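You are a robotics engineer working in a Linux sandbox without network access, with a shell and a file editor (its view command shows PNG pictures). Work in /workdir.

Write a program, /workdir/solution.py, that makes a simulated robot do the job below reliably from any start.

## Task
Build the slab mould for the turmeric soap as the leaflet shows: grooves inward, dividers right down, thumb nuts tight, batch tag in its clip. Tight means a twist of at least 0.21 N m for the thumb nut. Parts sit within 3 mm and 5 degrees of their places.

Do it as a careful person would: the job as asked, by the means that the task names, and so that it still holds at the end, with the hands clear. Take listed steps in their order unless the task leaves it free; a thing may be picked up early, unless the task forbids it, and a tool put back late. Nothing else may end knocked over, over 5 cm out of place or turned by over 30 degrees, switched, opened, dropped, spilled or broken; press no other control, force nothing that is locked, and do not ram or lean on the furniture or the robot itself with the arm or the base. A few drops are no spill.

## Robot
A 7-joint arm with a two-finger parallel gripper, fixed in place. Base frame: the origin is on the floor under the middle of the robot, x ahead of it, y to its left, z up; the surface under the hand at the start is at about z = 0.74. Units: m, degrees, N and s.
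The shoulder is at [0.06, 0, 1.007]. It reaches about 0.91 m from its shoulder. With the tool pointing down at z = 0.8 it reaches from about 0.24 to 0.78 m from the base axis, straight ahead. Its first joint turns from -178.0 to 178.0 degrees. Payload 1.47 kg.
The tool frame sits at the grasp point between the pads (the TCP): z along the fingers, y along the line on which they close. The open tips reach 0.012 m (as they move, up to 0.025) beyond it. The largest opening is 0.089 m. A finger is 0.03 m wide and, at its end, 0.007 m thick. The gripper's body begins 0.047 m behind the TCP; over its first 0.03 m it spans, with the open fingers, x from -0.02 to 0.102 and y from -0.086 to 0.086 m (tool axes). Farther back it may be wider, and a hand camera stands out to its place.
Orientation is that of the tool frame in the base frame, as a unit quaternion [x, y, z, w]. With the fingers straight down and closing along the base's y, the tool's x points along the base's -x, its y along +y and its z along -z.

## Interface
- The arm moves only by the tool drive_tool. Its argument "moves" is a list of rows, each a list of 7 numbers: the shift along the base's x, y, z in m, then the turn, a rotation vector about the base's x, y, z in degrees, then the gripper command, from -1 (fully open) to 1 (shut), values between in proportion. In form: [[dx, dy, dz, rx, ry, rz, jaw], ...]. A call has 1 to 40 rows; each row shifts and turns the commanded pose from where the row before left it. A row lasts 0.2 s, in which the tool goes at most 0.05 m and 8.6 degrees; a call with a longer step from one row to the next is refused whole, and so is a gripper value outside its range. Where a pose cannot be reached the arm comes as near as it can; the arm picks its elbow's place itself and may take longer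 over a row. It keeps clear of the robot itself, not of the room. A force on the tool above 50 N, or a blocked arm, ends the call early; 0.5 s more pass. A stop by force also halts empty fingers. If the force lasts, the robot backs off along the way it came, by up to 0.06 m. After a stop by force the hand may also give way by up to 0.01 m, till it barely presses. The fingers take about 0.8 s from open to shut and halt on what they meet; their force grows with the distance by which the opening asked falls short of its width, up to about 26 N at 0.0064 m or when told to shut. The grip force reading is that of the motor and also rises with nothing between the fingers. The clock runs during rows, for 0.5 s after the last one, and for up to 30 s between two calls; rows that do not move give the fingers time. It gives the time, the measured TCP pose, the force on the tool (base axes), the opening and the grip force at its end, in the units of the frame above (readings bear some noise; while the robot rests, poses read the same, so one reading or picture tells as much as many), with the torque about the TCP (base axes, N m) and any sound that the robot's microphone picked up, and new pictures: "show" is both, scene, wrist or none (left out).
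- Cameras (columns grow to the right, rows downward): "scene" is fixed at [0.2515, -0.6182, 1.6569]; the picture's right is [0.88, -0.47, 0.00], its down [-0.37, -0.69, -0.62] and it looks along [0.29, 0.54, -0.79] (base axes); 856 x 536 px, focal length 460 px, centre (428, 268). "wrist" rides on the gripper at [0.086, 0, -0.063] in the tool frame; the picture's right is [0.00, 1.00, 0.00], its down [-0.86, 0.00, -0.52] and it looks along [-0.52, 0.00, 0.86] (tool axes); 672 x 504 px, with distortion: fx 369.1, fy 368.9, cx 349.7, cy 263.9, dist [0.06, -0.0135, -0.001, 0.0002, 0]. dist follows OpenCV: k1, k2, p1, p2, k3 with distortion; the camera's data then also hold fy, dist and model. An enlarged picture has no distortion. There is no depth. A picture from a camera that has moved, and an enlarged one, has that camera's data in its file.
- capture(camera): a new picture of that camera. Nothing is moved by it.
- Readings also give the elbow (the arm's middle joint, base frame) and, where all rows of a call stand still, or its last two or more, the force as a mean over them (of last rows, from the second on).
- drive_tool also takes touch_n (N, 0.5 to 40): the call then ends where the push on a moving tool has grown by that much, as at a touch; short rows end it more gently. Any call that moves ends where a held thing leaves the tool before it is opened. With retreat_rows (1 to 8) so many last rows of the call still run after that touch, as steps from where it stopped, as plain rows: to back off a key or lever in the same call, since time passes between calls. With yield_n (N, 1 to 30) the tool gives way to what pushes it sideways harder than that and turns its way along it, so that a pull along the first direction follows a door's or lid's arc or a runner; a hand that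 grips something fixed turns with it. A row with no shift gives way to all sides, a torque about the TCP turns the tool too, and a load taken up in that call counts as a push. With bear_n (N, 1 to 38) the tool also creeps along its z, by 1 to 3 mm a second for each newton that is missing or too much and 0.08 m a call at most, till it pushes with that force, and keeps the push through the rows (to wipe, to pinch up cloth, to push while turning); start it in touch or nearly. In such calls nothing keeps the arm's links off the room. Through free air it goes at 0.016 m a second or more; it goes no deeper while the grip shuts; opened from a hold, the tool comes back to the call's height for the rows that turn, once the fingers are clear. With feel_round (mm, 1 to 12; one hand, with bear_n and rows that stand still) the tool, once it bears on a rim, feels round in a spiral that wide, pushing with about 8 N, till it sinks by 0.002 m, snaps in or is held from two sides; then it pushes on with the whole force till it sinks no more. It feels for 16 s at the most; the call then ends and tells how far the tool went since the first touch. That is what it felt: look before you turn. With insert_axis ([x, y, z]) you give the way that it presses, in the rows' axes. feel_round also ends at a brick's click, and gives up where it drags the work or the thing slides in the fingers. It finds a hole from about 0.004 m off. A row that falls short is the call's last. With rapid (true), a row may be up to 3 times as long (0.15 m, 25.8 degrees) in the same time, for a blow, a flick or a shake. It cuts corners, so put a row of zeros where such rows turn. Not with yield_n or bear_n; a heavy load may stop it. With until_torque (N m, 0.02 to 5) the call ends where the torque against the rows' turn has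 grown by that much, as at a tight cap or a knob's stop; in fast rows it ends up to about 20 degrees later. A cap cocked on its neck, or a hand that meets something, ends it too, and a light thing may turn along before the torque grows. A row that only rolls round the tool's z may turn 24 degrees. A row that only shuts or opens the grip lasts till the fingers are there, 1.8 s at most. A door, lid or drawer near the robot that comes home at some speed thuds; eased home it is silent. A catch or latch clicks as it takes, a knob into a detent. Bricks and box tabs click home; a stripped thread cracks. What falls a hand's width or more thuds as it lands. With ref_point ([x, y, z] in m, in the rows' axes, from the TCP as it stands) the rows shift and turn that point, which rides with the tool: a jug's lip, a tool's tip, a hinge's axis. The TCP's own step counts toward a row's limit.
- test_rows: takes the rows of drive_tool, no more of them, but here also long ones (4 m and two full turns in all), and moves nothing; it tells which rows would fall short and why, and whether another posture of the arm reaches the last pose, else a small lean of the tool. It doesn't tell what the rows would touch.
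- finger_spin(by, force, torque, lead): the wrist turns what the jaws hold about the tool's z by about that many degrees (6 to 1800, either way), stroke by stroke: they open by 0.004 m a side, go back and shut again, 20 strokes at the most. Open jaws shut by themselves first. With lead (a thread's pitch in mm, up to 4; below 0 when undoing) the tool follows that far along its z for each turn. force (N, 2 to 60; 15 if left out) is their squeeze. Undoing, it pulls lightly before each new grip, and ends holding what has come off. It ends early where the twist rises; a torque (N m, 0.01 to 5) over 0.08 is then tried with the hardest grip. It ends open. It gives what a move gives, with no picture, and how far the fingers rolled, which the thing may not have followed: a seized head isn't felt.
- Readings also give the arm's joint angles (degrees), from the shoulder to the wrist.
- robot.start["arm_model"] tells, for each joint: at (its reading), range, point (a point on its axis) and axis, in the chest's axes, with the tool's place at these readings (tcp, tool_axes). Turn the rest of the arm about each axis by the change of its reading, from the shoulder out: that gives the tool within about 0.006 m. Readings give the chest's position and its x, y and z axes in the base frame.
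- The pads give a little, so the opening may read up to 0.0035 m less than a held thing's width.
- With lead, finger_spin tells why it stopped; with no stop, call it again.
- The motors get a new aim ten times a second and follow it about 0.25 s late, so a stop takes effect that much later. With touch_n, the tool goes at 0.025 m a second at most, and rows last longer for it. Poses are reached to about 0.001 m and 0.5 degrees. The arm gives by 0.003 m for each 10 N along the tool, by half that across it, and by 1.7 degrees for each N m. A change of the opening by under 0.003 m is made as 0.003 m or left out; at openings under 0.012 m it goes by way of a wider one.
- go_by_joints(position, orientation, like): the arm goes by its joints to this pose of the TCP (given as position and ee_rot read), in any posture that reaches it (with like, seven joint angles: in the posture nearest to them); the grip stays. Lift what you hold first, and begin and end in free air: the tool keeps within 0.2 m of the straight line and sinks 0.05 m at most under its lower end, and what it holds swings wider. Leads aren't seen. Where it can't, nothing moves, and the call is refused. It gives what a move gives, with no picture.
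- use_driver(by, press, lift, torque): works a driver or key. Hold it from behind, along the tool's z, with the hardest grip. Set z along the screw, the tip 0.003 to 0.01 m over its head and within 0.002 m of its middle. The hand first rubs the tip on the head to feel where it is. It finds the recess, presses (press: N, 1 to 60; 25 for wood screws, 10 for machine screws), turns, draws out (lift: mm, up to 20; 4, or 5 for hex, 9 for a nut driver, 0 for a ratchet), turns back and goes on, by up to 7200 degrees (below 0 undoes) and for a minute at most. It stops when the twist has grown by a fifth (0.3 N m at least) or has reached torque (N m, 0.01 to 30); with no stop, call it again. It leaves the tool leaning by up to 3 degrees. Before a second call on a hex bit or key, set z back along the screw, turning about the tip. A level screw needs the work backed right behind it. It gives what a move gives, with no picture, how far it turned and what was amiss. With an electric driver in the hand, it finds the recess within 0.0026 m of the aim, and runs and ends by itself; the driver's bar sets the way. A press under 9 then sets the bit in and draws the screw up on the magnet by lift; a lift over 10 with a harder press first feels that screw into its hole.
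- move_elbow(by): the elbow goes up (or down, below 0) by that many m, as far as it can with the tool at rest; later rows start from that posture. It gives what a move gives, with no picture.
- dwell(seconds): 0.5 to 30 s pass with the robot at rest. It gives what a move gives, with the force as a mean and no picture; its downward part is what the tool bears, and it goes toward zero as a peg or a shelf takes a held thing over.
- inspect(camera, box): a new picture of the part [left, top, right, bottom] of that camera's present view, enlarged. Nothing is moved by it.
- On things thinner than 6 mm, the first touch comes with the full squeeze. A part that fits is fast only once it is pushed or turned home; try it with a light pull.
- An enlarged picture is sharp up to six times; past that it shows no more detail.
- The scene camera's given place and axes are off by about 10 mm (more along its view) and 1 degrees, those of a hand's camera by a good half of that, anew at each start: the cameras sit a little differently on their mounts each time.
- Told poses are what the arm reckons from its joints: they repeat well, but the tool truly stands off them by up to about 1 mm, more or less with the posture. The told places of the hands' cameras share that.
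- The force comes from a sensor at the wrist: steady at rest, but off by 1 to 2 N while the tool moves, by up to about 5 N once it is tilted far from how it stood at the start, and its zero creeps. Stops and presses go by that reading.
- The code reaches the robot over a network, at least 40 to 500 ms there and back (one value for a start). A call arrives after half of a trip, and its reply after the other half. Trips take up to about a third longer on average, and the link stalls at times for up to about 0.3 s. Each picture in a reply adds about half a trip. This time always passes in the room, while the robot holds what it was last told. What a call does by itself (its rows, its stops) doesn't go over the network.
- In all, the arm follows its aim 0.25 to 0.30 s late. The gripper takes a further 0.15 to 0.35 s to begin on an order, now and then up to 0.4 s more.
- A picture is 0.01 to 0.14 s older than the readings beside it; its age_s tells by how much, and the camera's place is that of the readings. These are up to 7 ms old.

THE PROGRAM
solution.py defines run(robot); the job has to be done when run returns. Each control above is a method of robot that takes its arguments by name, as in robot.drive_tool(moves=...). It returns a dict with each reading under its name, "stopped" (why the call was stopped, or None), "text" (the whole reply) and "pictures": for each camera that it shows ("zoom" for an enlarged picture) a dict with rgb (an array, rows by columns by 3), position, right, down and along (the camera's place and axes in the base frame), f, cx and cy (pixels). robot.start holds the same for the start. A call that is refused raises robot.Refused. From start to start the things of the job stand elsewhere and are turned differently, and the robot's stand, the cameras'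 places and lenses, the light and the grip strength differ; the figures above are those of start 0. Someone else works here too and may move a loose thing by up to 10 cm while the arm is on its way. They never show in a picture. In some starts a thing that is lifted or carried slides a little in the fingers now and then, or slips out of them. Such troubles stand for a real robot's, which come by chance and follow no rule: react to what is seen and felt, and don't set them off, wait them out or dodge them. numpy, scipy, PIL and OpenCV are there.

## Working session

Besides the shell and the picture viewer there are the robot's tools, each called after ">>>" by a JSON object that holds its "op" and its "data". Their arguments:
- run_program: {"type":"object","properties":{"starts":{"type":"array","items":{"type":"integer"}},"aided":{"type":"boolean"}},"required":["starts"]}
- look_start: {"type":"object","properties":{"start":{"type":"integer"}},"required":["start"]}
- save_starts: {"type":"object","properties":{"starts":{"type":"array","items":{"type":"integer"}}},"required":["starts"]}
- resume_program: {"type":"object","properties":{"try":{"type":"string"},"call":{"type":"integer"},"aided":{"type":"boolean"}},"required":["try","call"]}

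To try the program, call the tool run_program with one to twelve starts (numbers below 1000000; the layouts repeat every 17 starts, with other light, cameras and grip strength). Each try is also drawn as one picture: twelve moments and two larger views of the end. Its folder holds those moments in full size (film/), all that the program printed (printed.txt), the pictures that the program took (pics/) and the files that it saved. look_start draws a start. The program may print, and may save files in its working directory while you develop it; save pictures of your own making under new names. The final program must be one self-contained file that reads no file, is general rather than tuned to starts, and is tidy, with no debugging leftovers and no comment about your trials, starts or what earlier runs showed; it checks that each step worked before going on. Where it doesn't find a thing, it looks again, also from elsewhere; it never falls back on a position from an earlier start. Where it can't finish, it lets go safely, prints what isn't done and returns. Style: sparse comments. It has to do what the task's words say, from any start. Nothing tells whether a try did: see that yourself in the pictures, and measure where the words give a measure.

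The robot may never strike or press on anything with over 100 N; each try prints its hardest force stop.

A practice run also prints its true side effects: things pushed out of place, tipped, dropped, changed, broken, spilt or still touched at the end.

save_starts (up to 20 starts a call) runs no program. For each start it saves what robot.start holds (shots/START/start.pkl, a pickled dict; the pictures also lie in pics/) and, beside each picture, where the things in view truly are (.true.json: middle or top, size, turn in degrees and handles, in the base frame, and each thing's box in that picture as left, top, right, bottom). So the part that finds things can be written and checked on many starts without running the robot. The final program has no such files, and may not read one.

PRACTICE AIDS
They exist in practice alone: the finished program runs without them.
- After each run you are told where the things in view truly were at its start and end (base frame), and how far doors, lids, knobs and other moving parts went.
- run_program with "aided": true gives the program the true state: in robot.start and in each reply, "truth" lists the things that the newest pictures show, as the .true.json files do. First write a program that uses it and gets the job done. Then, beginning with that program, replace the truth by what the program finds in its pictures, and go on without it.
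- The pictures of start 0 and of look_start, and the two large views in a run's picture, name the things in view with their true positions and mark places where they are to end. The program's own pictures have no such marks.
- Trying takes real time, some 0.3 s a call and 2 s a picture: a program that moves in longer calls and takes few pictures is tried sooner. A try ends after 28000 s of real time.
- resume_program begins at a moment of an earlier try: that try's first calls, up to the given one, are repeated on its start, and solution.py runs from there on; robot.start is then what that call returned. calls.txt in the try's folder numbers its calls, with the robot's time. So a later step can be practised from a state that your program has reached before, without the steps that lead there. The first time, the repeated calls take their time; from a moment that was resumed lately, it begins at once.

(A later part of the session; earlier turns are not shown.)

```bash
cd /workdir && cat src/a_base.py src/b_arm.py
```

```text
"""Builds the slab mould: finds every part with the hand camera, fits it to its place and checks it."""
from contextlib import suppress
from itertools import product

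import cv2
import numpy as np
from numpy.linalg import inv, norm
from scipy.spatial.transform import Rotation

MM = 1e-3
DEG = np.pi / 180
EX, EY, EZ = np.eye(3)


class Trouble(Exception):
    """A step that cannot be finished."""


class Surprise(Exception):
    """Things are not where they were thought to be: look again."""


# ---------------------------------------------------------------- poses

def rot(axis, angle):
    return Rotation.from_rotvec(np.asarray(axis, float) * angle).as_matrix()


def pose(p=(0, 0, 0), R=None):
    T = np.eye(4)
    T[:3, 3] = p
    if R is not None:
        T[:3, :3] = R
    return T


def apply(T, P):
    return np.asarray(P) @ T[:3, :3].T + T[:3, 3]


def shifted(T, d):
    return pose(T[:3, 3] + d, T[:3, :3])


def about(p, R):
    return pose(p - R @ p, R)


def twist(d):
    return pose(d[:3], Rotation.from_rotvec(d[3:]).as_matrix())


def rotvec(R):
    return Rotation.from_matrix(R).as_rotvec()


def untwist(T):
    return np.r_[T[:3, 3], rotvec(T[:3, :3])]


def apart(a, b):
    """A distance between two poses, in which a radian counts for 0.1 m."""
    return norm(untwist(inv(a) @ b) * [1, 1, 1, 0.1, 0.1, 0.1])


def unit(v):
    return v / np.maximum(norm(v, axis=-1, keepdims=True), 1e-12)


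def heading(v):
    return np.arctan2(v[1], v[0])


def wrap(a):
    return (a + np.pi) % (2 * np.pi) - np.pi


def hand(yaw, pitch=0.0):
    """Fingers down, the camera's side toward yaw, and the fingers swung toward that side by pitch."""
    return rot(EZ, yaw) @ rot(EX, np.pi) @ rot(EY, pitch)


def jaw_for(opening):
    return float(np.clip(0.978 - opening / 0.0452, -1, 1))


def tip_reach(opening):
    """How far the fingertips stand beyond the TCP."""
    return np.interp(opening, [0, 0.02, 0.035, 0.05, 0.065, 0.089], [0.0248, 0.0248, 0.024, 0.0224, 0.0196, 0.012])


# ---------------------------------------------------------------- arm

class Arm:
    FOLD, STRETCH = 0.2, 0.632

    def __init__(self, robot):
        self.robot = robot
        self.reply = robot.start
        self.jaw = -1.0
        self.aim = self.T
        model = robot.start["arm_model"]
        chest = pose(robot.start["chest position"], np.array(robot.start["chest axes"]).T)
        self.at = np.radians(model["at"])
        self.limits = np.radians(model["range"])
        self.points = apply(chest, model["point"])
        self.axes = unit(np.array(model["axis"]) @ chest[:3, :3].T)
        self.home = chest @ pose(model["tcp"], np.array(model["tool_axes"]).T)
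        self.shoulder = self.points[1]

    @property
    def T(self):
        return pose(self.reply["position"], Rotation.from_quat(self.reply["ee_rot"]).as_matrix())

    @property
    def opening(self):
        return self.reply["gripper_width"]

    def forward(self, q):
        T, J = np.eye(4), np.zeros((6, 7))
        for i in range(7):
            axis, point = T[:3, :3] @ self.axes[i], apply(T, self.points[i])
            J[:3, i], J[3:, i] = np.cross(point, axis), axis
            T = T @ about(self.points[i], rot(self.axes[i], q[i] - self.at[i]))
        T = T @ self.home
        J[:3] += np.cross(J[3:].T, T[:3, 3]).T
        return T, J

    def posture(self, T):
        """Joint angles for T with the elbow up, and how far they leave the tool from it."""
        q = np.array([self.bearing(T), 0.3, 0, 1.7, 0, 1.2, -self.swivel(T)])
        free = [0, 1, 3, 4, 5, 6]
        for _ in range(60):
            now, J = self.forward(q)
            e = np.r_[T[:3, 3] - now[:3, 3], rotvec(T[:3, :3] @ now[:3, :3].T)]
            if norm(e) < 1e-4:
                break
            J = J[:, free]
            q[free] += np.clip(J.T @ np.linalg.solve(J @ J.T + 1e-4 * np.eye(6), e), -0.25, 0.25)
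            q = np.clip(q, self.limits[:, 0] + 0.08, self.limits[:, 1] - 0.08)
        return q, norm(e)

    def bearing(self, T):
        return heading(T[:3, 3] - self.shoulder)

    def swivel(self, T):
        """Turn of the hand from the middle of the wrist's range."""
        return wrap(heading(T[:3, 1]) + np.pi / 2 - self.bearing(T))

    def wrist(self, T):
        return T[:3, 3] - 0.247 * T[:3, 2] - self.shoulder

    def stretch(self, T):
        """Distance from shoulder to wrist that T needs."""
        along = self.wrist(T) @ T[:3, 2]
        return np.hypot(norm(self.wrist(T) - along * T[:3, 2]) - 0.076, along)

    def reaches(self, T):
        return self.FOLD < self.stretch(T) < self.STRETCH and abs(self.swivel(T)) < 160 * DEG

    def within_reach(self, T, margin=0.0):
        """T, moved toward or away from the shoulder as far as the arm needs; margin keeps the elbow less folded."""
        outward = unit((T[:3, 3] - self.shoulder) * [1, 1, 0])
        for _ in range(150):
            folded = self.stretch(T) < self.FOLD + margin or self.wrist(T) @ outward < 0.15
            if not folded and self.stretch(T) < self.STRETCH:
                break
            T = shifted(T, outward * (0.003 if folded else -0.003))
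        return T

    def drive(self, poses, **options):
        """One row for each pose. Returns why it stopped, or None."""
        for first in range(0, len(poses), 40):
            path = [self.aim] + list(poses[first:first + 40])
            rows = [[*(b[:3, 3] - a[:3, 3]), *np.degrees(rotvec(b[:3, :3] @ a[:3, :3].T)), self.jaw]
                    for a, b in zip(path, path[1:])]
            self.reply = self.robot.drive_tool(moves=np.round(rows, 6).tolist(), **options)
            self.aim = path[-1]
            if self.reply["stopped"]:
                here = self.T
                near = [self.between(a, b, s) for a, b in zip(path, path[1:]) for s in np.linspace(0, 1, 11)]
                self.aim = min(near, key=lambda T: apart(T, here))
                if apart(self.aim, here) > 0.003:
                    self.aim = here
                log('      stop:', self.reply["stopped"][:90])  # dev
                return self.reply["stopped"]
            if apart(self.aim, self.T) > 0.02 and "bear_n" not in options:
                self.aim = self.T
                return "fell short"
        return None

    @staticmethod
    def between(a, b, s):
        R = Rotation.from_rotvec(s * rotvec(b[:3, :3] @ a[:3, :3].T)).as_matrix() @ a[:3, :3]
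        return pose(a[:3, 3] + s * (b[:3, 3] - a[:3, 3]), R)

    def line(self, a, b, step=0.04, turn=8 * DEG):
        """Poses from a to b, turning the way that keeps the wrist in its range."""
        yaw = self.swivel(b) - self.swivel(a) + wrap(self.bearing(b) - self.bearing(a))
        back = pose(b[:3, 3], rot(EZ, -yaw) @ b[:3, :3])
        angle = np.hypot(yaw, norm(rotvec(back[:3, :3] @ a[:3, :3].T)))
        n = int(max(1, np.ceil(norm(b[:3, 3] - a[:3, 3]) / step), np.ceil(angle / turn)))
        poses = []
        for s in np.arange(1, n + 1) / n:
            T = self.between(a, back, s)
            poses.append(pose(T[:3, 3], rot(EZ, s * yaw) @ T[:3, :3]))
        return poses

    def move(self, *goals, step=0.04, turn=8 * DEG, rest=0, **options):
        poses = [self.aim]
        for goal in goals:
            poses += self.line(poses[-1], goal, step, turn)
        return self.drive(poses[1:] + [poses[-1]] * rest, **options)

    def shift(self, d, **options):
        return self.move(shifted(self.aim, d), **options)

    def unwind(self):
        """Turns the wrist to the middle of its range."""
        turn = np.radians(self.reply["joint angles"][6])
        n = int(abs(turn) / (8 * DEG)) + 1
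        self.drive([self.aim @ pose(R=rot(EZ, -turn * k / n)) for k in range(1, n + 1)])

    def elbow_up(self):
        """Brings the arm back to its upright posture where it has drifted from it."""
        drift = abs(self.reply["joint angles"][2])
        if drift < 18:
            return
        q, miss = self.posture(self.aim)
        try:
            if drift > 33:
                self.reply = self.robot.move_elbow(by=0.3)
            if miss < 0.002:
                self.reply = self.robot.go_by_joints(position=self.aim[:3, 3].tolist(), like=np.degrees(q).tolist(),
                                                     orientation=Rotation.from_matrix(self.aim[:3, :3]).as_quat().tolist())
        except self.robot.Refused:
            log('   refused')  # dev
            self.aim = self.T

    def grip(self, opening):
        self.jaw = 1.0 if opening <= 0 else jaw_for(opening)
        return self.drive([self.aim] * 3)

    def rest(self, rows=4):
        return self.drive([self.aim] * rows)
```

>>> {"op": "run_program", "data": {"starts": [172,173,174,175,179,181,182,183,185,189], "aided": true}}

```text
start 172: the program ran to its end; ended at 2229 s after 855 calls; force stops 0; side effects: none; picture: runs/035_start172/film.png
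truly, at the start (base frame, m): mould base middle [0.554, -0.002, 0.786], turned -87.0 degrees; short mould wall middle [0.606, -0.394, 0.773], turned 2.0 degrees; long divider middle [0.527, 0.357, 0.773], turned 1.0 degrees; clamp bar middle [0.529, 0.275, 0.754], turned -89.0 degrees; long mould wall middle [0.546, 0.522, 0.77], turned -21.0 degrees; long mould wall middle [0.39, 0.22, 0.773], turned -90.0 degrees; long divider middle [0.528, 0.319, 0.773], turned 1.0 degrees; clamp bar middle [0.53, 0.227, 0.754], turned -89.0 degrees; short mould wall middle [0.608, -0.44, 0.773], turned 2.0 degrees; cross divider middle [0.601, -0.227, 0.773], turned 2.0 degrees; cross divider middle [0.602, -0.268, 0.773], turned 2.0 degrees; cross divider middle [0.604, -0.309, 0.773], turned 2.0 degrees; batch tag middle [0.443, -0.446, 0.789], turned 2.0 degrees; cross divider middle [0.605, -0.35, 0.773], turned 2.0 degrees; thumb nut middle [0.466, -0.232, 0.756], turned -88.0 degrees; thumb nut middle [0.371, -0.262, 0.751], turned 113.0 degrees
truly, at the end (base frame, m): mould base middle [0.553, -0.001, 0.786], turned -87.0 degrees; short mould wall middle [0.559, -0.116, 0.785], turned 2.0 degrees; long divider middle [0.581, -0.001, 0.785], turned -87.0 degrees; clamp bar middle [0.56, -0.135, 0.816], turned -87.0 degrees; long mould wall middle [0.465, -0.005, 0.785], turned -87.0 degrees; long mould wall middle [0.642, 0.002, 0.785], turned 93.0 degrees; long divider middle [0.527, -0.003, 0.785], turned -87.0 degrees; clamp bar middle [0.547, 0.133, 0.816], turned -87.0 degrees; short mould wall middle [0.548, 0.112, 0.785], turned -177.0 degrees; cross divider middle [0.55, 0.065, 0.785], turned 2.0 degrees; cross divider middle [0.553, 0.021, 0.785], turned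 2.0 degrees; cross divider middle [0.555, -0.023, 0.785], turned 3.0 degrees; batch tag middle [0.444, -0.006, 0.801], turned -87.0 degrees; cross divider middle [0.557, -0.068, 0.785], turned 2.0 degrees; thumb nut middle [0.635, 0.137, 0.83], turned -76.0 degrees; thumb nut middle [0.647, -0.131, 0.83], turned 65.0 degrees

start 173: the program ran to its end; ended at 1677 s after 626 calls; force stops 0; side effects: none; picture: runs/035_start173/film.png
truly, at the start (base frame, m): mould base middle [0.609, 0.105, 0.786], turned -89.0 degrees; short mould wall middle [0.658, -0.265, 0.773], turned 0.0 degrees; long divider middle [0.586, 0.454, 0.773], turned -7.0 degrees; clamp bar middle [0.576, 0.373, 0.754], turned -97.0 degrees; long mould wall middle [0.542, 0.574, 0.773], turned 160.0 degrees; long mould wall middle [0.592, 0.498, 0.773], turned 173.0 degrees; long divider middle [0.581, 0.416, 0.773], turned -7.0 degrees; clamp bar middle [0.57, 0.325, 0.754], turned -97.0 degrees; short mould wall middle [0.658, -0.311, 0.773], turned 0.0 degrees; cross divider middle [0.658, -0.098, 0.773], turned 0.0 degrees; cross divider middle [0.658, -0.139, 0.773], turned 0.0 degrees; cross divider middle [0.658, -0.18, 0.773], turned 0.0 degrees; batch tag middle [0.493, -0.311, 0.789], turned 0.0 degrees; cross divider middle [0.658, -0.221, 0.773], turned 0.0 degrees; thumb nut middle [0.523, -0.098, 0.756], turned -90.0 degrees; thumb nut middle [0.452, -0.123, 0.756], turned 150.0 degrees
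truly, at the end (base frame, m): mould base middle [0.608, 0.105, 0.786], turned -89.0 degrees; short mould wall middle [0.611, -0.009, 0.785], turned 1.0 degrees; long divider middle [0.635, 0.106, 0.785], turned 92.0 degrees; clamp bar middle [0.609, -0.029, 0.816], turned -88.0 degrees; long mould wall middle [0.696, 0.107, 0.785], turned 91.0 degrees; long mould wall middle [0.519, 0.103, 0.785], turned -89.0 degrees; long divider middle [0.581, 0.104, 0.785], turned 92.0 degrees; clamp bar middle [0.604, 0.239, 0.816], turned -89.0 degrees; short mould wall middle [0.605, 0.219, 0.785], turned -179.0 degrees; cross divider middle [0.609, 0.083, 0.785], turned 2.0 degrees; cross divider middle [0.608, 0.127, 0.785], turned 1.0 degrees; cross divider middle [0.606, 0.171, 0.785], turned 2.0 degrees; batch tag middle [0.498, 0.103, 0.801], turned 92.0 degrees; cross divider middle [0.61, 0.039, 0.785], turned 2.0 degrees; thumb nut middle [0.517, 0.237, 0.83], turned -62.0 degrees; thumb nut middle [0.698, -0.027, 0.83], turned 166.0 degrees

start 174: the program ran to its end; ended at 1856 s after 673 calls; force stops 0; side effects: none; picture: runs/035_start174/film.png
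truly, at the start (base frame, m): mould base middle [0.578, -0.003, 0.786], turned -93.0 degrees; short mould wall middle [0.648, -0.394, 0.773], turned -2.0 degrees; long divider middle [0.564, 0.369, 0.773], turned 0.0 degrees; clamp bar middle [0.564, 0.287, 0.754], turned -90.0 degrees; long mould wall middle [0.564, 0.463, 0.773], turned -180.0 degrees; long mould wall middle [0.606, 0.525, 0.749], turned 178.0 degrees; long divider middle [0.564, 0.331, 0.773], turned 0.0 degrees; clamp bar middle [0.564, 0.239, 0.754], turned -90.0 degrees; short mould wall middle [0.646, -0.44, 0.773], turned -2.0 degrees; cross divider middle [0.655, -0.228, 0.773], turned -2.0 degrees; cross divider middle [0.653, -0.269, 0.773], turned -2.0 degrees; cross divider middle [0.651, -0.31, 0.773], turned -2.0 degrees; batch tag middle [0.481, -0.433, 0.789], turned -2.0 degrees; cross divider middle [0.65, -0.351, 0.773], turned -2.0 degrees; thumb nut middle [0.539, -0.231, 0.756], turned -27.0 degrees; thumb nut middle [0.473, -0.272, 0.756], turned -92.0 degrees
truly, at the end (base frame, m): mould base middle [0.578, -0.003, 0.786], turned -93.0 degrees; short mould wall middle [0.583, 0.11, 0.785], turned 177.0 degrees; long divider middle [0.605, -0.005, 0.785], turned 87.0 degrees; clamp bar middle [0.57, -0.137, 0.816], turned -93.0 degrees; long mould wall middle [0.666, -0.008, 0.785], turned 87.0 degrees; long mould wall middle [0.489, 0.001, 0.785], turned -93.0 degrees; long divider middle [0.551, -0.003, 0.785], turned 87.0 degrees; clamp bar middle [0.584, 0.13, 0.816], turned -93.0 degrees; short mould wall middle [0.573, -0.118, 0.785], turned -3.0 degrees; cross divider middle [0.581, 0.062, 0.785], turned -3.0 degrees; cross divider middle [0.579, 0.018, 0.785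], turned -3.0 degrees; cross divider middle [0.577, -0.026, 0.785], turned -3.0 degrees; batch tag middle [0.468, 0.002, 0.801], turned 87.0 degrees; cross divider middle [0.574, -0.07, 0.785], turned -3.0 degrees; thumb nut middle [0.659, -0.141, 0.83], turned -18.0 degrees; thumb nut middle [0.672, 0.126, 0.83], turned -65.0 degrees

start 175: the program ran to its end; ended at 1816 s after 644 calls; force stops 0; side effects: none; picture: runs/035_start175/film.png
truly, at the start (base frame, m): mould base middle [0.477, 0.013, 0.786], turned -93.0 degrees; short mould wall middle [0.564, -0.395, 0.773], turned -1.0 degrees; long divider middle [0.485, 0.344, 0.773], turned 0.0 degrees; clamp bar middle [0.485, 0.262, 0.754], turned -90.0 degrees; long mould wall middle [0.605, 0.514, 0.765], turned -175.0 degrees; long mould wall middle [0.485, 0.388, 0.773], turned 180.0 degrees; long divider middle [0.485, 0.306, 0.773], turned 0.0 degrees; clamp bar middle [0.485, 0.214, 0.754], turned -90.0 degrees; short mould wall middle [0.563, -0.441, 0.773], turned -1.0 degrees; cross divider middle [0.566, -0.228, 0.773], turned -1.0 degrees; cross divider middle [0.565, -0.269, 0.773], turned -1.0 degrees; cross divider middle [0.565, -0.31, 0.773], turned -1.0 degrees; batch tag middle [0.398, -0.439, 0.789], turned -1.0 degrees; cross divider middle [0.564, -0.351, 0.773], turned -1.0 degrees; thumb nut middle [0.431, -0.226, 0.756], turned -91.0 degrees; thumb nut middle [0.371, -0.271, 0.756], turned -24.0 degrees
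truly, at the end (base frame, m): mould base middle [0.475, 0.013, 0.786], turned -93.0 degrees; short mould wall middle [0.47, -0.101, 0.785], turned -3.0 degrees; long divider middle [0.503, 0.012, 0.785], turned 87.0 degrees; clamp bar middle [0.469, -0.12, 0.816], turned -93.0 degrees; long mould wall middle [0.564, 0.009, 0.785], turned 87.0 degrees; long mould wall middle [0.387, 0.018, 0.785], turned -93.0 degrees; long divider middle [0.449, 0.015, 0.785], turned 87.0 degrees; clamp bar middle [0.482, 0.146, 0.816], turned -93.0 degrees; short mould wall middle [0.482, 0.127, 0.785], turned 177.0 degrees; cross divider middle [0.479, 0.079, 0.785], turned -3.0 degrees; cross divider middle [0.476, 0.035, 0.785], turned -3.0 degrees; cross divider middle [0.475, -0.008, 0.785], turned -3.0 degrees; batch tag middle [0.366, 0.019, 0.801], turned 87.0 degrees; cross divider middle [0.473, -0.052, 0.785], turned -3.0 degrees; thumb nut middle [0.555, -0.125, 0.83], turned -64.0 degrees; thumb nut middle [0.38, -0.116, 0.83], turned -20.0 degrees

start 179: the program ran to its end; ended at 1890 s after 612 calls; force stops 0; side effects: none; picture: runs/035_start179/film.png
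truly, at the start (base frame, m): mould base middle [0.572, -0.05, 0.786], turned -88.0 degrees; short mould wall middle [0.657, -0.445, 0.773], turned 1.0 degrees; long divider middle [0.585, 0.294, 0.773], turned 0.0 degrees; clamp bar middle [0.522, 0.208, 0.754], turned 81.0 degrees; long mould wall middle [0.585, 0.388, 0.773], turned 180.0 degrees; long mould wall middle [0.585, 0.338, 0.773], turned 180.0 degrees; long divider middle [0.585, 0.256, 0.773], turned 0.0 degrees; clamp bar middle [0.599, 0.492, 0.746], turned 105.0 degrees; short mould wall middle [0.657, -0.491, 0.773], turned 1.0 degrees; cross divider middle [0.653, -0.278, 0.773], turned 1.0 degrees; cross divider middle [0.654, -0.319, 0.773], turned 1.0 degrees; cross divider middle [0.655, -0.36, 0.773], turned 1.0 degrees; batch tag middle [0.492, -0.494, 0.789], turned 1.0 degrees; cross divider middle [0.656, -0.401, 0.773], turned 1.0 degrees; thumb nut middle [0.518, -0.281, 0.756], turned -89.0 degrees; thumb nut middle [0.398, -0.292, 0.748], turned -107.0 degrees
truly, at the end (base frame, m): mould base middle [0.572, -0.05, 0.786], turned -88.0 degrees; short mould wall middle [0.57, 0.064, 0.785], turned -178.0 degrees; long divider middle [0.6, -0.05, 0.785], turned -88.0 degrees; clamp bar middle [0.577, -0.184, 0.816], turned 92.0 degrees; long mould wall middle [0.485, -0.052, 0.785], turned -88.0 degrees; long mould wall middle [0.661, -0.048, 0.785], turned 92.0 degrees; long divider middle [0.546, -0.051, 0.785], turned -88.0 degrees; clamp bar middle [0.568, 0.083, 0.816], turned 92.0 degrees; short mould wall middle [0.577, -0.164, 0.785], turned 2.0 degrees; cross divider middle [0.573, -0.028, 0.785], turned 1.0 degrees; cross divider middle [0.574, -0.072, 0.785],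 turned 2.0 degrees; cross divider middle [0.575, -0.116, 0.785], turned 2.0 degrees; batch tag middle [0.462, -0.053, 0.801], turned -88.0 degrees; cross divider middle [0.571, 0.016, 0.785], turned 1.0 degrees; thumb nut middle [0.481, 0.081, 0.83], turned -63.0 degrees; thumb nut middle [0.657, 0.086, 0.83], turned -67.0 degrees

start 181: the program ran to its end; ended at 1850 s after 671 calls; force stops 0; side effects: none; picture: runs/035_start181/film.png
truly, at the start (base frame, m): mould base middle [0.583, 0.11, 0.786], turned -88.0 degrees; short mould wall middle [0.661, -0.284, 0.773], turned -1.0 degrees; long divider middle [0.592, 0.459, 0.773], turned 0.0 degrees; clamp bar middle [0.593, 0.377, 0.754], turned -90.0 degrees; long mould wall middle [0.616, 0.617, 0.749], turned 1.0 degrees; long mould wall middle [0.592, 0.503, 0.773], turned -180.0 degrees; long divider middle [0.592, 0.421, 0.773], turned 0.0 degrees; clamp bar middle [0.593, 0.329, 0.754], turned -90.0 degrees; short mould wall middle [0.66, -0.33, 0.773], turned -1.0 degrees; cross divider middle [0.665, -0.117, 0.773], turned -1.0 degrees; cross divider middle [0.664, -0.158, 0.773], turned -1.0 degrees; cross divider middle [0.663, -0.199, 0.773], turned -1.0 degrees; batch tag middle [0.495, -0.326, 0.789], turned -1.0 degrees; cross divider middle [0.662, -0.24, 0.773], turned -1.0 degrees; thumb nut middle [0.53, -0.114, 0.756], turned -91.0 degrees; thumb nut middle [0.416, -0.132, 0.748], turned -158.0 degrees
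truly, at the end (base frame, m): mould base middle [0.582, 0.11, 0.786], turned -88.0 degrees; short mould wall middle [0.586, -0.004, 0.785], turned 2.0 degrees; long divider middle [0.61, 0.111, 0.785], turned 92.0 degrees; clamp bar middle [0.587, -0.023, 0.816], turned -89.0 degrees; long mould wall middle [0.494, 0.107, 0.785], turned -88.0 degrees; long mould wall middle [0.671, 0.113, 0.785], turned 92.0 degrees; long divider middle [0.556, 0.11, 0.785], turned 92.0 degrees; clamp bar middle [0.578, 0.244, 0.816], turned -88.0 degrees; short mould wall middle [0.58, 0.224, 0.785], turned -178.0 degrees; cross divider middle [0.584, 0.088, 0.785], turned 2.0 degrees; cross divider middle [0.583, 0.132, 0.785], turned 2.0 degrees; cross divider middle [0.581, 0.176, 0.785], turned 2.0 degrees; batch tag middle [0.473, 0.107, 0.801], turned 92.0 degrees; cross divider middle [0.585, 0.044, 0.785], turned 2.0 degrees; thumb nut middle [0.491, 0.241, 0.83], turned -71.0 degrees; thumb nut middle [0.674, -0.022, 0.83], turned -153.0 degrees

start 182: the program ran to its end; ended at 2640 s after 1119 calls; force stops 0; side effects: none; picture: runs/035_start182/film.png
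truly, at the start (base frame, m): mould base middle [0.547, 0.059, 0.786], turned -87.0 degrees; short mould wall middle [0.602, -0.357, 0.773], turned -1.0 degrees; long divider middle [0.535, 0.394, 0.773], turned 0.0 degrees; clamp bar middle [0.535, 0.312, 0.754], turned -90.0 degrees; long mould wall middle [0.544, 0.578, 0.77], turned 146.0 degrees; long mould wall middle [0.535, 0.438, 0.773], turned -180.0 degrees; long divider middle [0.535, 0.356, 0.773], turned 0.0 degrees; clamp bar middle [0.535, 0.264, 0.754], turned -90.0 degrees; short mould wall middle [0.601, -0.403, 0.773], turned -1.0 degrees; cross divider middle [0.605, -0.19, 0.773], turned -1.0 degrees; cross divider middle [0.604, -0.231, 0.773], turned -1.0 degrees; cross divider middle [0.603, -0.272, 0.773], turned -1.0 degrees; batch tag middle [0.436, -0.4, 0.789], turned -1.0 degrees; cross divider middle [0.603, -0.313, 0.773], turned -1.0 degrees; thumb nut middle [0.442, -0.17, 0.756], turned -127.0 degrees; thumb nut middle [0.424, -0.239, 0.756], turned -91.0 degrees
truly, at the end (base frame, m): mould base middle [0.547, 0.059, 0.786], turned -87.0 degrees; short mould wall middle [0.553, -0.055, 0.785], turned 3.0 degrees; long divider middle [0.575, 0.061, 0.785], turned 93.0 degrees; clamp bar middle [0.553, -0.075, 0.816], turned -86.0 degrees; long mould wall middle [0.458, 0.054, 0.785], turned 93.0 degrees; long mould wall middle [0.635, 0.065, 0.785], turned 93.0 degrees; long divider middle [0.521, 0.058, 0.785], turned 93.0 degrees; clamp bar middle [0.539, 0.192, 0.816], turned -87.0 degrees; short mould wall middle [0.541, 0.173, 0.785], turned -177.0 degrees; cross divider middle [0.544, 0.125, 0.785], turned 3.0 degrees; cross divider middle [0.547, 0.082, 0.785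], turned 3.0 degrees; cross divider middle [0.549, 0.038, 0.785], turned 3.0 degrees; batch tag middle [0.436, -0.4, 0.789], turned -1.0 degrees; cross divider middle [0.552, -0.006, 0.785], turned 3.0 degrees; thumb nut middle [0.642, -0.07, 0.83], turned -99.0 degrees; thumb nut middle [0.424, -0.239, 0.756], turned -91.0 degrees

start 183: the program ran to its end; ended at 1719 s after 630 calls; force stops 0; side effects: none; picture: runs/035_start183/film.png
truly, at the start (base frame, m): mould base middle [0.492, 0.157, 0.786], turned -87.0 degrees; short mould wall middle [0.561, -0.238, 0.773], turned 3.0 degrees; long divider middle [0.494, 0.515, 0.773], turned 4.0 degrees; clamp bar middle [0.501, 0.434, 0.754], turned -86.0 degrees; long mould wall middle [0.487, 0.609, 0.773], turned -176.0 degrees; long mould wall middle [0.491, 0.559, 0.773], turned -176.0 degrees; long divider middle [0.497, 0.478, 0.773], turned 4.0 degrees; clamp bar middle [0.504, 0.386, 0.754], turned -86.0 degrees; short mould wall middle [0.563, -0.284, 0.773], turned 3.0 degrees; cross divider middle [0.552, -0.071, 0.773], turned 3.0 degrees; cross divider middle [0.554, -0.112, 0.773], turned 3.0 degrees; cross divider middle [0.556, -0.153, 0.773], turned 3.0 degrees; batch tag middle [0.398, -0.292, 0.789], turned 3.0 degrees; cross divider middle [0.558, -0.194, 0.773], turned 3.0 degrees; thumb nut middle [0.435, -0.074, 0.756], turned -75.0 degrees; thumb nut middle [0.397, -0.125, 0.756], turned 122.0 degrees
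truly, at the end (base frame, m): mould base middle [0.492, 0.157, 0.786], turned -87.0 degrees; short mould wall middle [0.499, 0.043, 0.785], turned 3.0 degrees; long divider middle [0.52, 0.158, 0.785], turned 93.0 degrees; clamp bar middle [0.5, 0.023, 0.816], turned -87.0 degrees; long mould wall middle [0.581, 0.162, 0.785], turned 93.0 degrees; long mould wall middle [0.404, 0.152, 0.785], turned -87.0 degrees; long divider middle [0.466, 0.156, 0.785], turned 93.0 degrees; clamp bar middle [0.485, 0.291, 0.816], turned -87.0 degrees; short mould wall middle [0.488, 0.271, 0.785], turned -177.0 degrees; cross divider middle [0.496, 0.091, 0.785], turned 3.0 degrees; cross divider middle [0.494, 0.135, 0.785], turned 3.0 degrees; cross divider middle [0.492, 0.179, 0.785], turned 3.0 degrees; batch tag middle [0.383, 0.152, 0.801], turned 93.0 degrees; cross divider middle [0.489, 0.222, 0.785], turned 3.0 degrees; thumb nut middle [0.397, 0.286, 0.83], turned -21.0 degrees; thumb nut middle [0.587, 0.028, 0.83], turned 115.0 degrees

start 185: the program ran to its end; ended at 1695 s after 632 calls; force stops 0; side effects: none; picture: runs/035_start185/film.png
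truly, at the start (base frame, m): mould base middle [0.523, 0.161, 0.786], turned -93.0 degrees; short mould wall middle [0.599, -0.239, 0.773], turned -2.0 degrees; long divider middle [0.542, 0.519, 0.773], turned 0.0 degrees; clamp bar middle [0.542, 0.437, 0.754], turned -90.0 degrees; long mould wall middle [0.542, 0.613, 0.773], turned 180.0 degrees; long mould wall middle [0.542, 0.563, 0.773], turned 180.0 degrees; long divider middle [0.542, 0.481, 0.773], turned 0.0 degrees; clamp bar middle [0.542, 0.389, 0.754], turned -90.0 degrees; short mould wall middle [0.598, -0.285, 0.773], turned -2.0 degrees; cross divider middle [0.605, -0.072, 0.773], turned -2.0 degrees; cross divider middle [0.604, -0.113, 0.773], turned -2.0 degrees; cross divider middle [0.602, -0.154, 0.773], turned -2.0 degrees; batch tag middle [0.433, -0.279, 0.789], turned -2.0 degrees; cross divider middle [0.601, -0.195, 0.773], turned -2.0 degrees; thumb nut middle [0.471, -0.067, 0.756], turned -92.0 degrees; thumb nut middle [0.365, -0.086, 0.748], turned -14.0 degrees
truly, at the end (base frame, m): mould base middle [0.522, 0.16, 0.786], turned -94.0 degrees; short mould wall middle [0.517, 0.047, 0.785], turned -4.0 degrees; long divider middle [0.551, 0.16, 0.785], turned 86.0 degrees; clamp bar middle [0.514, 0.028, 0.816], turned -94.0 degrees; long mould wall middle [0.435, 0.166, 0.785], turned -93.0 degrees; long mould wall middle [0.611, 0.156, 0.785], turned 86.0 degrees; long divider middle [0.497, 0.163, 0.785], turned 86.0 degrees; clamp bar middle [0.532, 0.294, 0.816], turned -93.0 degrees; short mould wall middle [0.531, 0.275, 0.785], turned 177.0 degrees; cross divider middle [0.52, 0.095, 0.785], turned -3.0 degrees; cross divider middle [0.522, 0.139, 0.785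], turned -3.0 degrees; cross divider middle [0.525, 0.183, 0.785], turned -3.0 degrees; batch tag middle [0.413, 0.168, 0.801], turned 87.0 degrees; cross divider middle [0.528, 0.227, 0.785], turned -3.0 degrees; thumb nut middle [0.443, 0.3, 0.83], turned -69.0 degrees; thumb nut middle [0.602, 0.021, 0.83], turned -16.0 degrees

start 189: the program ran to its end; ended at 1883 s after 694 calls; force stops 0; side effects: none; picture: runs/035_start189/film.png
truly, at the start (base frame, m): mould base middle [0.554, -0.002, 0.786], turned -87.0 degrees; short mould wall middle [0.606, -0.394, 0.773], turned 2.0 degrees; long divider middle [0.527, 0.357, 0.773], turned 1.0 degrees; clamp bar middle [0.529, 0.275, 0.754], turned -89.0 degrees; long mould wall middle [0.546, 0.522, 0.77], turned -21.0 degrees; long mould wall middle [0.39, 0.22, 0.773], turned -90.0 degrees; long divider middle [0.528, 0.319, 0.773], turned 1.0 degrees; clamp bar middle [0.53, 0.227, 0.754], turned -89.0 degrees; short mould wall middle [0.608, -0.44, 0.773], turned 2.0 degrees; cross divider middle [0.601, -0.227, 0.773], turned 2.0 degrees; cross divider middle [0.602, -0.268, 0.773], turned 2.0 degrees; cross divider middle [0.604, -0.309, 0.773], turned 2.0 degrees; batch tag middle [0.443, -0.446, 0.789], turned 2.0 degrees; cross divider middle [0.605, -0.35, 0.773], turned 2.0 degrees; thumb nut middle [0.466, -0.232, 0.756], turned -88.0 degrees; thumb nut middle [0.371, -0.262, 0.751], turned 113.0 degrees
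truly, at the end (base frame, m): mould base middle [0.553, -0.002, 0.786], turned -87.0 degrees; short mould wall middle [0.559, -0.116, 0.785], turned 3.0 degrees; long divider middle [0.581, 0.0, 0.785], turned -87.0 degrees; clamp bar middle [0.56, -0.136, 0.816], turned -87.0 degrees; long mould wall middle [0.465, -0.006, 0.785], turned -87.0 degrees; long mould wall middle [0.642, 0.003, 0.785], turned 93.0 degrees; long divider middle [0.527, -0.003, 0.785], turned -87.0 degrees; clamp bar middle [0.547, 0.132, 0.816], turned -87.0 degrees; short mould wall middle [0.548, 0.112, 0.785], turned -177.0 degrees; cross divider middle [0.55, 0.064, 0.785], turned 3.0 degrees; cross divider middle [0.552, 0.021, 0.785], turned 3.0 degrees; cross divider middle [0.555, -0.024, 0.785], turned 3.0 degrees; batch tag middle [0.443, -0.007, 0.801], turned -87.0 degrees; cross divider middle [0.557, -0.067, 0.785], turned 3.0 degrees; thumb nut middle [0.635, 0.136, 0.83], turned 138.0 degrees; thumb nut middle [0.472, -0.14, 0.83], turned 69.0 degrees
```

```bash
cd /workdir && cat src/c_shapes.py src/d_edges.py
```

```text
# ---------------------------------------------------------------- shapes

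class Shape:
    """A block with notches and upright holes, in mm: kept as boxes and as points along its edges."""

    def __init__(self, size, cuts=(), holes=(), rounding=0.6, centre=(0, 0, 0)):
        self.half = np.array(size) / 2 * MM
        self.rounding = rounding * MM
        self.edges = np.zeros((0, 4, 3))
        cuts = np.array(cuts, float).reshape(-1, 2, 3) * MM
        grid = [np.unique(np.clip(np.r_[-h, h, cuts[:, :, a].ravel()], -h, h)) for a, h in enumerate(self.half)]
        middles = np.stack(np.meshgrid(*[(g[1:] + g[:-1]) / 2 for g in grid], indexing="ij"), -1)
        full = np.ones(middles.shape[:3], bool)
        for lo, hi in cuts:
            full &= ~((middles > lo) & (middles < hi)).all(-1)
        self.boxes = np.array([[[g[i + k] for g, i in zip(grid, cell)] for k in (0, 1)] for cell in np.argwhere(full)])
        full = np.pad(full, 1)
        for a, b, c in ((0, 1, 2), (1, 2, 0), (2, 0, 1)):
            cells, axes = full.transpose(a, b, c), np.eye(3)[[a, b, c]]
            for i, j, k in np.ndindex(len(grid[a]) - 1, len(grid[b]), len(grid[c])):
                around = cells[i + 1, j:j + 2, k:k + 2]
                if around.sum() == 1 and grid[a][i + 1] - grid[a][i] > 2.5 * MM:
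                    u, v = 1 - 2 * np.argwhere(around)[0]
                    ends = [[s, grid[b][j], grid[c][k]] @ axes for s in grid[a][i:i + 2]]
                    self.add_line(*ends, u * axes[1], v * axes[2])
        for x in holes:
            for side in (-1, 1):
                self.add_ring(np.array([x * MM, 0, side * self.half[2]]), -4 * MM, side * EZ)
        self.edges[:, 0] += np.array(centre) * MM
        self.boxes += np.array(centre) * MM
        self.hull = np.array([[self.boxes[:, 0].min(0), self.boxes[:, 1].max(0)]])

    def add_line(self, a, b, face, other):
        length = norm(b - a)
        n = int(np.clip(np.sqrt(length / MM) * 1.5, 4, 30))
        rows = [[a + s * (b - a), (b - a) / length, face, other] for s in (np.arange(n) + 0.75) / (n + 0.5)]
        self.edges = np.concatenate([self.edges, rows])

    def add_ring(self, centre, radius, face, n=16, lobes=0.0):
        """A rim round an upright axis; a radius below zero is a hole's."""
        rows = []
        for angle in 2 * np.pi * np.arange(n) / n:
            ray, r = rot(EZ, angle) @ EX, abs(radius) + lobes * np.cos(8 * angle)
            along = unit(r * np.cross(EZ, ray) - 8 * lobes * np.sin(8 * angle) * ray)
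            rows.append([centre + r * ray, along, face, np.sign(radius) * np.cross(along, EZ)])
        self.edges = np.concatenate([self.edges, rows])


def grooves(places, width, face):
    return [[(x - width / 2, face - 4, -99), (x + width / 2, 99, 99)] for x in places]


def slots(places, side):
    """Slots to the middle from the top (side 1) or the bottom (side -1), with wider mouths."""
    return [np.sort([(x - half, -99, side * z), (x + half, 99, side * 99)], axis=0)
            for x in places for half, z in ((2.7, -0.5), (3.7, 22.6))]


STUDS = np.array([(-134, -88, 0), (-134, 88, 0), (134, 88, 0), (134, -88, 0)]) * MM
STUD_HEIGHT = 0.073
SHEET = np.array([(-108, -79, 0), (108, -79, 0), (108, 79, 0), (-108, 79, 0)]) * MM
CROSSINGS = (-66, -22, 22, 66)


def base_shape():
    shape = Shape((320, 240, 20), rounding=0, centre=(0, 0, -10))
    shape.edges = shape.edges[:0]
    for a, b in zip(SHEET, np.roll(SHEET, 1, 0)):
        shape.add_line(a, (a + b) / 2, EZ, EZ)
        shape.add_line((a + b) / 2, b, EZ, EZ)
    studs = [[p - [0.003, 0.003, 0], p + [0.003, 0.003, STUD_HEIGHT]] for p in STUDS]
    shape.boxes = shape.hull = np.concatenate([shape.boxes, studs])
    return shape


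def nut_shape():
    shape = Shape((28, 28, 17), rounding=0.8)
    shape.edges = shape.edges[:0]
    for z, side in ((0.0085, 1), (-0.0035, -1)):
        shape.add_ring(z * EZ, 0.01335, side * EZ, 48, lobes=0.0006)
        shape.add_ring(side * 0.0085 * EZ, -0.0031, side * EZ)
    shape.add_ring(-0.0085 * EZ, 0.007, -EZ)
    shape.boxes = np.array([[(-x, -y, z), (x, y, 8.5)] for x, y, z in
                            ((11, 4.5, -3), (4.5, 11, -3), (8.5, 8.5, -3), (4.5, 4.5, -8.5))]) * MM
    return shape


def tag_shape():
    shape = Shape((50, 3, 82), rounding=0.3)
    shape.edges = shape.edges[:0]
    half = np.array([(12, 0, -41), (12, 0, 3), (25, 0, 9), (25, 0, 41)]) * MM
    outline, y = np.vstack([half, half[::-1] * [-1, 1, 1]]), 0.0015 * EY
    for before, a, b in zip(np.roll(outline, 1, 0), outline, np.roll(outline, -1, 0)):
        rim = np.cross(EY, unit(b - a))
        shape.add_line(a + y, b + y, EY, rim)
        shape.add_line(a - y, b - y, -EY, rim)
        if rim @ (before - a) < 0:
            shape.add_line(a - y, a + y, np.cross(EY, unit(a - before)), rim)
    shape.boxes = shape.hull = np.array([[(-25, -1.5, 9), (25, 1.5, 41)], [(-12, -1.5, -41), (12, 1.5, 9)]]) * MM
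    return shape


def blocks(boxes):
    """A shape that only takes up room; boxes are pairs of corners in m."""
    shape = Shape((1, 1, 1))
    shape.edges, shape.boxes = shape.edges[:0], np.array(boxes, float)
    shape.hull = shape.boxes
    return shape


SHAPES = {
    "frame": blocks([[(0, 0, 0), (0, 0, 0)]]),
    "base": base_shape(),
    "clip": Shape((35, 13.4, 13.6), [[(-12.5, -2, -99), (12.5, 2, 99)]], centre=(0, -110, 6.8)),
    "long wall": Shape((292, 18, 50), grooves((-114, 114), 13.4, 9) + grooves(CROSSINGS, 5.4, 9), holes=(-134, 134)),
    "short wall": Shape((164.6, 12, 50), grooves((-27, 27), 5.4, 6)),
    "long divider": Shape((222.6, 4, 50), slots(CROSSINGS, 1), rounding=0.3),
    "cross divider": Shape((164.6, 4, 50), slots((-27, 27), -1), rounding=0.3),
    "clamp bar": Shape((208, 34, 12), holes=(-88, 88)),
    "thumb nut": nut_shape(),
    "batch tag": tag_shape(),
}


class Part:
    def __init__(self, kind, T, shape=None):
        self.kind = kind
        self.shape = shape or SHAPES[kind]
        self.T = T
        self.place = None
        self.support, self.examined = 1.0, False

    @property
    def p(self):
        return self.T[:3, 3]


def gripper_boxes(opening):
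    """The fingers, their links and the body, in the tool frame."""
    y, tip = opening / 2, tip_reach(opening)
    half = np.array([[(-0.015, y, tip - 0.034), (0.015, y + 0.010, tip)],
                     [(-0.016, y, tip - 0.052), (0.016, y + 0.016, tip - 0.034)],
                     [(-0.019, y, tip - 0.075), (0.019, y + 0.030, tip - 0.052)],
                     [(-0.020, 0.0, -0.12), (0.020, y / 2 + 0.052, tip - 0.070)]])
    return np.concatenate([half, np.sort(half * [1, -1, 1], axis=1)])


def fingertips(opening):
    """The outline of the nearly shut fingers, a known target in the tool frame."""
    shape = Shape((1, 1, 1), rounding=0, centre=(0, 0, -200))
    shape.edges = shape.edges[:0]
    for side in (-1, 1):
        for x, inner, outer, top in ((15, 2, 7, 23.4), (10, 8, 13.5, 11.3)):
            corners = [(x, inner, top), (x, outer, top), (x, outer, top - 16)]
            a, b, c = (np.array(corners) * MM + opening / 2 * EY) * [1, side, 1]
            shape.add_line(a, b, EX, EZ)
            shape.add_line(b, c, EX, side * EY)
    return shape


def gap(Ta, a, Tb, b):
    """The least clearance between boxes a at Ta and boxes b at Tb; below zero where they overlap."""
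    T = inv(Ta) @ Tb
    R = T[:3, :3]
    x, y, z = R
    across = np.array([[0 * x, -z, y], [z, 0 * x, -x], [-y, x, 0 * x]]).transpose(1, 0, 2).reshape(3, 9)
    lengths = norm(across, axis=0)
    axes = np.c_[np.eye(3), R, across[:, lengths > 0.01] / lengths[lengths > 0.01]]
    between = np.abs((apply(T, b.mean(1))[None] - a.mean(1)[:, None]) @ axes)
    reach_a, reach_b = (a[:, 1] - a[:, 0]) / 2 @ np.abs(axes), (b[:, 1] - b[:, 0]) / 2 @ np.abs(R.T @ axes)
    return (between - reach_a[:, None] - reach_b).max(2).min()


def hand_boxes(opening):
    """All of the hand that may strike something, in the tool frame."""
    y, tip = opening / 2, tip_reach(opening)
    half = np.array([[(-0.015, y, tip - 0.013), (0.015, y + 0.007, tip)],
                     [(-0.015, y, tip - 0.045), (0.015, y + 0.0135, tip - 0.013)],
                     [(-0.018, y, tip - 0.062), (0.018, y + 0.026, tip - 0.045)],
                     [(-0.020, 0.0, -0.090), (0.020, y / 2 + 0.062, -0.040)],
                     [(0.0, 0.0, -0.120), (0.115, 0.030, -0.047)],
                     [(-0.045, 0.0, -0.250), (0.045, 0.050, -0.080)]])
    return np.concatenate([half, np.sort(half * [1, -1, 1], axis=1)])


# ---------------------------------------------------------------- fitting shapes to pictures

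CAMERA = pose([0.087, 0, -0.0627], np.array([[0, 1, 0], [-0.8561, 0, -0.5168], [-0.5168, 0, 0.8561]]).T)


class Lens:
    """What all pictures share: the camera's true seat, its blur and the colour of the light."""

    def __init__(self):
        self.seat = np.eye(4)
        self.blur = 0.0
        self.cast = np.zeros(3)

    def sharpen(self, rgb):
        loss = np.exp(-0.5 * (2 * np.pi * self.blur * np.fft.fftfreq(32)) ** 2)
        kernel = np.fft.fftshift(np.fft.ifft(loss / (loss ** 2 + 0.01)).real)[11:22]
        return cv2.sepFilter2D(rgb, -1, kernel / kernel.sum(), kernel / kernel.sum())


class View:
    def __init__(self, picture, tool, opening, lens):
        self.rgb = lens.sharpen(np.ascontiguousarray(picture["rgb"], np.uint8))
        axes = np.array([picture["right"], picture["down"], picture["along"]]).T
        self.told = pose(picture["position"], Rotation.from_matrix(axes).as_matrix())
        self.f = picture["f"]
        self.centre = np.array([picture["cx"], picture["cy"]]) - 0.5
        self.size = np.array(self.rgb.shape[1::-1])
        self.tool, self.opening, self.lens = tool, opening, lens
        self.masks, self.covers = None, {}

    @property
    def camera(self):
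        return self.told @ self.lens.seat

    def project(self, P):
        d = apply(inv(self.camera), P)
        return d[..., :2] / np.maximum(d[..., 2:], 1e-3) * self.f + self.centre

    def rays(self, uv):
        return np.concatenate([(uv - self.centre) / self.f, np.ones_like(uv[..., :1])], -1) @ self.camera[:3, :3].T

    def sample(self, uv):
        flat = uv.astype(np.float32).reshape(-1, *uv.shape[-2:])
        colours = cv2.remap(self.rgb.astype(np.float32), flat, None, cv2.INTER_LINEAR, borderMode=cv2.BORDER_REPLICATE)
        return colours.reshape(*uv.shape[:-1], 3)

    def behind(self, P, T, boxes, margin=0.0):
        """Which of the points the boxes at T hide."""
        back = inv(T)
        eye = apply(back, self.camera[:3, 3])
        d = apply(back, P) - eye
        t = (boxes + [[-margin], [margin]] - eye) / np.where(np.abs(d) < 1e-9, 1e-9, d)[:, None, None]
        near, far = np.minimum(t[:, :, 0], t[:, :, 1]).max(2), np.maximum(t[:, :, 0], t[:, :, 1]).min(2)
        return ((near < far) & (near < 1) & (far > 0)).any(1)

    def covered(self, T, boxes, margin):
        """The pixels in which the boxes at T show."""
        key = T.tobytes(), boxes.tobytes()
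        if key not in self.covers:
            width, height = self.size // 3
            uv = np.stack(np.meshgrid(np.arange(width), np.arange(height)), -1).reshape(-1, 2) * 3.0 + 1
            hit = self.behind(self.camera[:3, 3] + 2 * self.rays(uv), T, boxes, margin)
            self.covers[key] = hit.reshape(height, width).astype(np.uint8) * 255
        return cv2.resize(self.covers[key], tuple(self.size.tolist())) > 75

    def sees(self, P, others=()):
        uv = self.project(P)
        seen = ((uv > 4) & (uv < self.size - 5)).all(1)
        seen[seen] = ~self.behind(P[seen], self.tool, gripper_boxes(self.opening), 0.0008)
        for other in others:
            seen[seen] = ~self.behind(P[seen], other.T, other.shape.hull, -0.0003)
        return seen


class Trace:
    """The edges of a part that one view shows, with the picture's contrast across them."""

    def __init__(self, part, view, others, reach, frame=None):
        frame = part.T if frame is None else frame
        R, camera = part.T[:3, :3], view.camera
        P = apply(part.T, part.shape.edges[:, 0])
        along, a, b = (part.shape.edges[:, k] @ R.T for k in (1, 2, 3))
        ray = unit(camera[:3, 3] - P)
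        facing = np.stack([(a * ray).sum(1), (b * ray).sum(1)])
        keep = (facing.max(0) > 0.1) & (np.abs((along * ray).sum(1)) < 0.97)
        lifted = P + 0.0002 * (a + b)
        if part.kind != "fingers":
            keep[keep] = view.sees(lifted[keep], [other for other in others if other is not part])
        keep[keep] = ~view.behind(lifted[keep], part.T, part.shape.boxes)
        self.n = int(keep.sum())
        if not self.n:
            return
        P, along, a, b, facing = P[keep], along[keep], a[keep], b[keep], facing[:, keep]
        flank = unit(np.cross(along, ray[keep]))
        flank *= np.sign((flank * (a + b)).sum(1, keepdims=True) + 1e-9)
        flank[facing.min(0) > 0] = unit(a + b)[facing.min(0) > 0]
        P = P + part.shape.rounding * (flank - a - b)
        self.local = part.shape.edges[keep]
        self.uv = view.project(P)
        slope = np.stack([view.project(P + 1e-5 * e) - self.uv for e in np.eye(3)], -1) / 1e-5
        tangent = unit(np.einsum("nij,nj->ni", slope, along))
        self.normal = tangent[:, ::-1] * [1, -1]
        outward = np.where((facing[0] > facing[1])[:, None], b, a)
        self.normal *= np.where(np.einsum("ni,nij,nj->n", self.normal, slope, outward) < 0, -1, 1)[:, None]
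        g = np.einsum("ni,nij->nj", self.normal, slope)
        self.by_part = np.hstack([g @ frame[:3, :3], np.cross(P - frame[:3, 3], g) @ frame[:3, :3]])
        self.by_seat = -np.hstack([g @ camera[:3, :3], np.cross(P - camera[:3, 3], g) @ camera[:3, :3]])
        self.steps = np.arange(-reach - 1, reach + 1.1, 0.5)
        across = self.uv[:, None] + self.steps[:, None] * self.normal[:, None]
        self.colours = view.sample(np.array([across + s * tangent[:, None] for s in (-1.5, 0, 1.5)])).mean(0)
        change = self.colours[:, 3:] - self.colours[:, :-3]
        self.steps = self.steps[3:] - 0.75
        self.contrast = norm(change, axis=2)
        relative = self.contrast / (norm(self.colours[:, 3:] + self.colours[:, :-3], axis=2) / 2 + 40)
        self.score = relative ** 2 / (relative ** 2 + 0.07 ** 2)
        self.peaks = np.zeros(self.score.shape, bool)
        self.peaks[:, 1:-1] = (self.contrast[:, 1:-1] >= self.contrast[:, :-2]) & (self.contrast[:, 1:-1] > self.contrast[:, 2:])

    def nearest(self, window):
        """Offset in pixels of the best edge near each point, and how clear it is."""
        rows = np.arange(self.n)
        worth = self.peaks * self.score * np.exp(-0.5 * (self.steps / window) ** 2)
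        k = np.clip(worth.argmax(1), 1, len(self.steps) - 2)
        before, at, after = (self.contrast[rows, k + i] for i in (-1, 0, 1))
        offset = self.steps[k] + 0.25 * (after - before) / np.maximum(2 * at - before - after, 1e-6)
        return offset, self.score[rows, k] * self.peaks[rows, k]

    def votes(self, moves):
        """How well the edges are borne out after each of the small moves; those that hardly move have no say."""
        ridge = cv2.GaussianBlur((self.peaks * self.score).astype(np.float32), (9, 1), 1.8) * 4.5
        k = np.rint((moves @ self.by_part.T - self.steps[0]) * 2).astype(int)
        inside = (k >= 0) & (k < len(self.steps)) & (np.ptp(k, axis=0) > max(4, 0.15 * np.ptp(k)))
        return (ridge[np.arange(self.n), np.clip(k, 0, len(self.steps) - 1)] * inside).sum(1)


def traces(group, views, others, reach):
    found = (Trace(part, view, others, reach, group[0].T) for part in group for view in views)
    return [trace for trace in found if trace.n]


def nudge(group, step):
    """Moves parts as one, by a step in the first one's frame."""
    motion = group[0].T @ twist(step) @ inv(group[0].T)
    for part in group:
        part.T = motion @ part.T


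def search(group, views, others, spans):
    """Moves parts to the best place on a grid; spans maps one or two of the six freedoms to a range."""
    found = traces(group, views, others, 1)
    if not found:
        return
    lever = np.percentile(np.abs(np.vstack([trace.by_part for trace in found])), 98, axis=0)
    reach = min(70, 3 + int(sum(lever[k] * span for k, span in spans.items())))
    step, most = (0.4, 200) if len(spans) == 1 else (1.2, 30)
    axes = [np.linspace(-span, span, 2 * int(min(most, lever[k] * span / step + 1)) + 1) for k, span in spans.items()]
    moves = np.zeros((np.prod([len(axis) for axis in axes]), 6))
    moves[:, list(spans)] = np.stack(np.meshgrid(*axes), -1).reshape(-1, len(axes))
    votes = sum(trace.votes(moves) for trace in traces(group, views, others, reach))
    far = sum((moves[:, k] / span) ** 2 for k, span in spans.items())
    nudge(group, moves[np.argmax(votes - far)])


def solve(J, offset, clear, total, window):
    """One robust step of least squares, in units of the doubt; total is the way already gone. Also how well each point fits."""
    step = np.zeros(len(total))
    for scale in np.array([1.0, 0.7, 0.5, 0.5]) * window + 0.3:
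        weight = clear / (1 + ((offset - J @ step) / scale) ** 2) ** 2
        step = np.linalg.solve(J.T * weight @ J + np.eye(len(total)), J.T * weight @ offset - total)
    total += step
    return step, np.minimum(1, clear / 0.3) * np.exp(-0.5 * (offset - J @ step) ** 2)


def refine(group, views, others, spread, windows=(2.5, 1.5, 1.0, 1.0)):
    """Fits parts, as one, to their edges; spread is the doubt in the six freedoms, in mm and degrees.

    Returns the share of the visible edge points that are borne out, and their number.
    """
    doubt, total = np.array(spread) * [MM, MM, MM, DEG, DEG, DEG], np.zeros(6)
    for window in windows:
        found = traces(group, views, others, int(2 * window + 1))
        if not found:
            return 0.0, 0
        J = np.vstack([trace.by_part for trace in found]) * doubt
        step, fit = solve(J, *np.hstack([trace.nearest(window) for trace in found]), total, window)
        nudge(group, step * doubt)
    return fit.mean(), len(fit)


def calibrate(lens, base, loose, views, windows):
    """Fits the camera's seat together with the base, the loose parts and the fingertips. Returns the support."""
    parts = [base] + loose
    spreads = [[10, 10, 10, 1.2, 1.2, 1.2], [5, 5, 3, 0.1, 0.1, 2]] + [[2, 2, 2, 2, 2, 2]] * len(loose)
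    doubt = (np.array(spreads) * [MM, MM, MM, DEG, DEG, DEG]).ravel()
    total = np.zeros(len(doubt))
    for window in windows:
        rows, offsets = [], []
        for view in views:
            tips = [Part("fingers", view.tool, fingertips(view.opening))] * (window < 5)
            for k, part in enumerate(parts + tips, 1):
                for trace in traces([part], [view], parts, int(2 * window + 1)):
                    J = np.zeros((trace.n, len(parts) + 2, 6))
                    J[:, 0], J[:, k] = trace.by_seat, trace.by_part
                    rows.append(J[:, :-1].reshape(trace.n, -1) * doubt)
                    offsets.append(trace.nearest(window))
        if not rows:
            return 0.0
        step, fit = solve(np.vstack(rows), *np.hstack(offsets), total, window)
        seat, *steps = (step * doubt).reshape(-1, 6)
        lens.seat = lens.seat @ twist(seat)
        for part, step in zip(parts, steps):
            nudge([part], step)
    return fit.mean()


def blur_of(part, views):
    """The blur of the pictures in pixels, from how steep a part's edges are in them."""
    shares = []
    for trace in traces([part], views, [], 6):
        rows, k = np.arange(trace.n), np.clip(trace.contrast.argmax(1), 8, len(trace.steps) - 9)
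        shares += list(trace.contrast[rows, k] / (norm(trace.colours[rows, k + 10] - trace.colours[rows, k - 7], axis=1) + 1e-6))
    return np.interp(np.median(shares), [0.5, 0.65, 0.8, 0.95], [1.05, 0.8, 0.55, 0.0])
```

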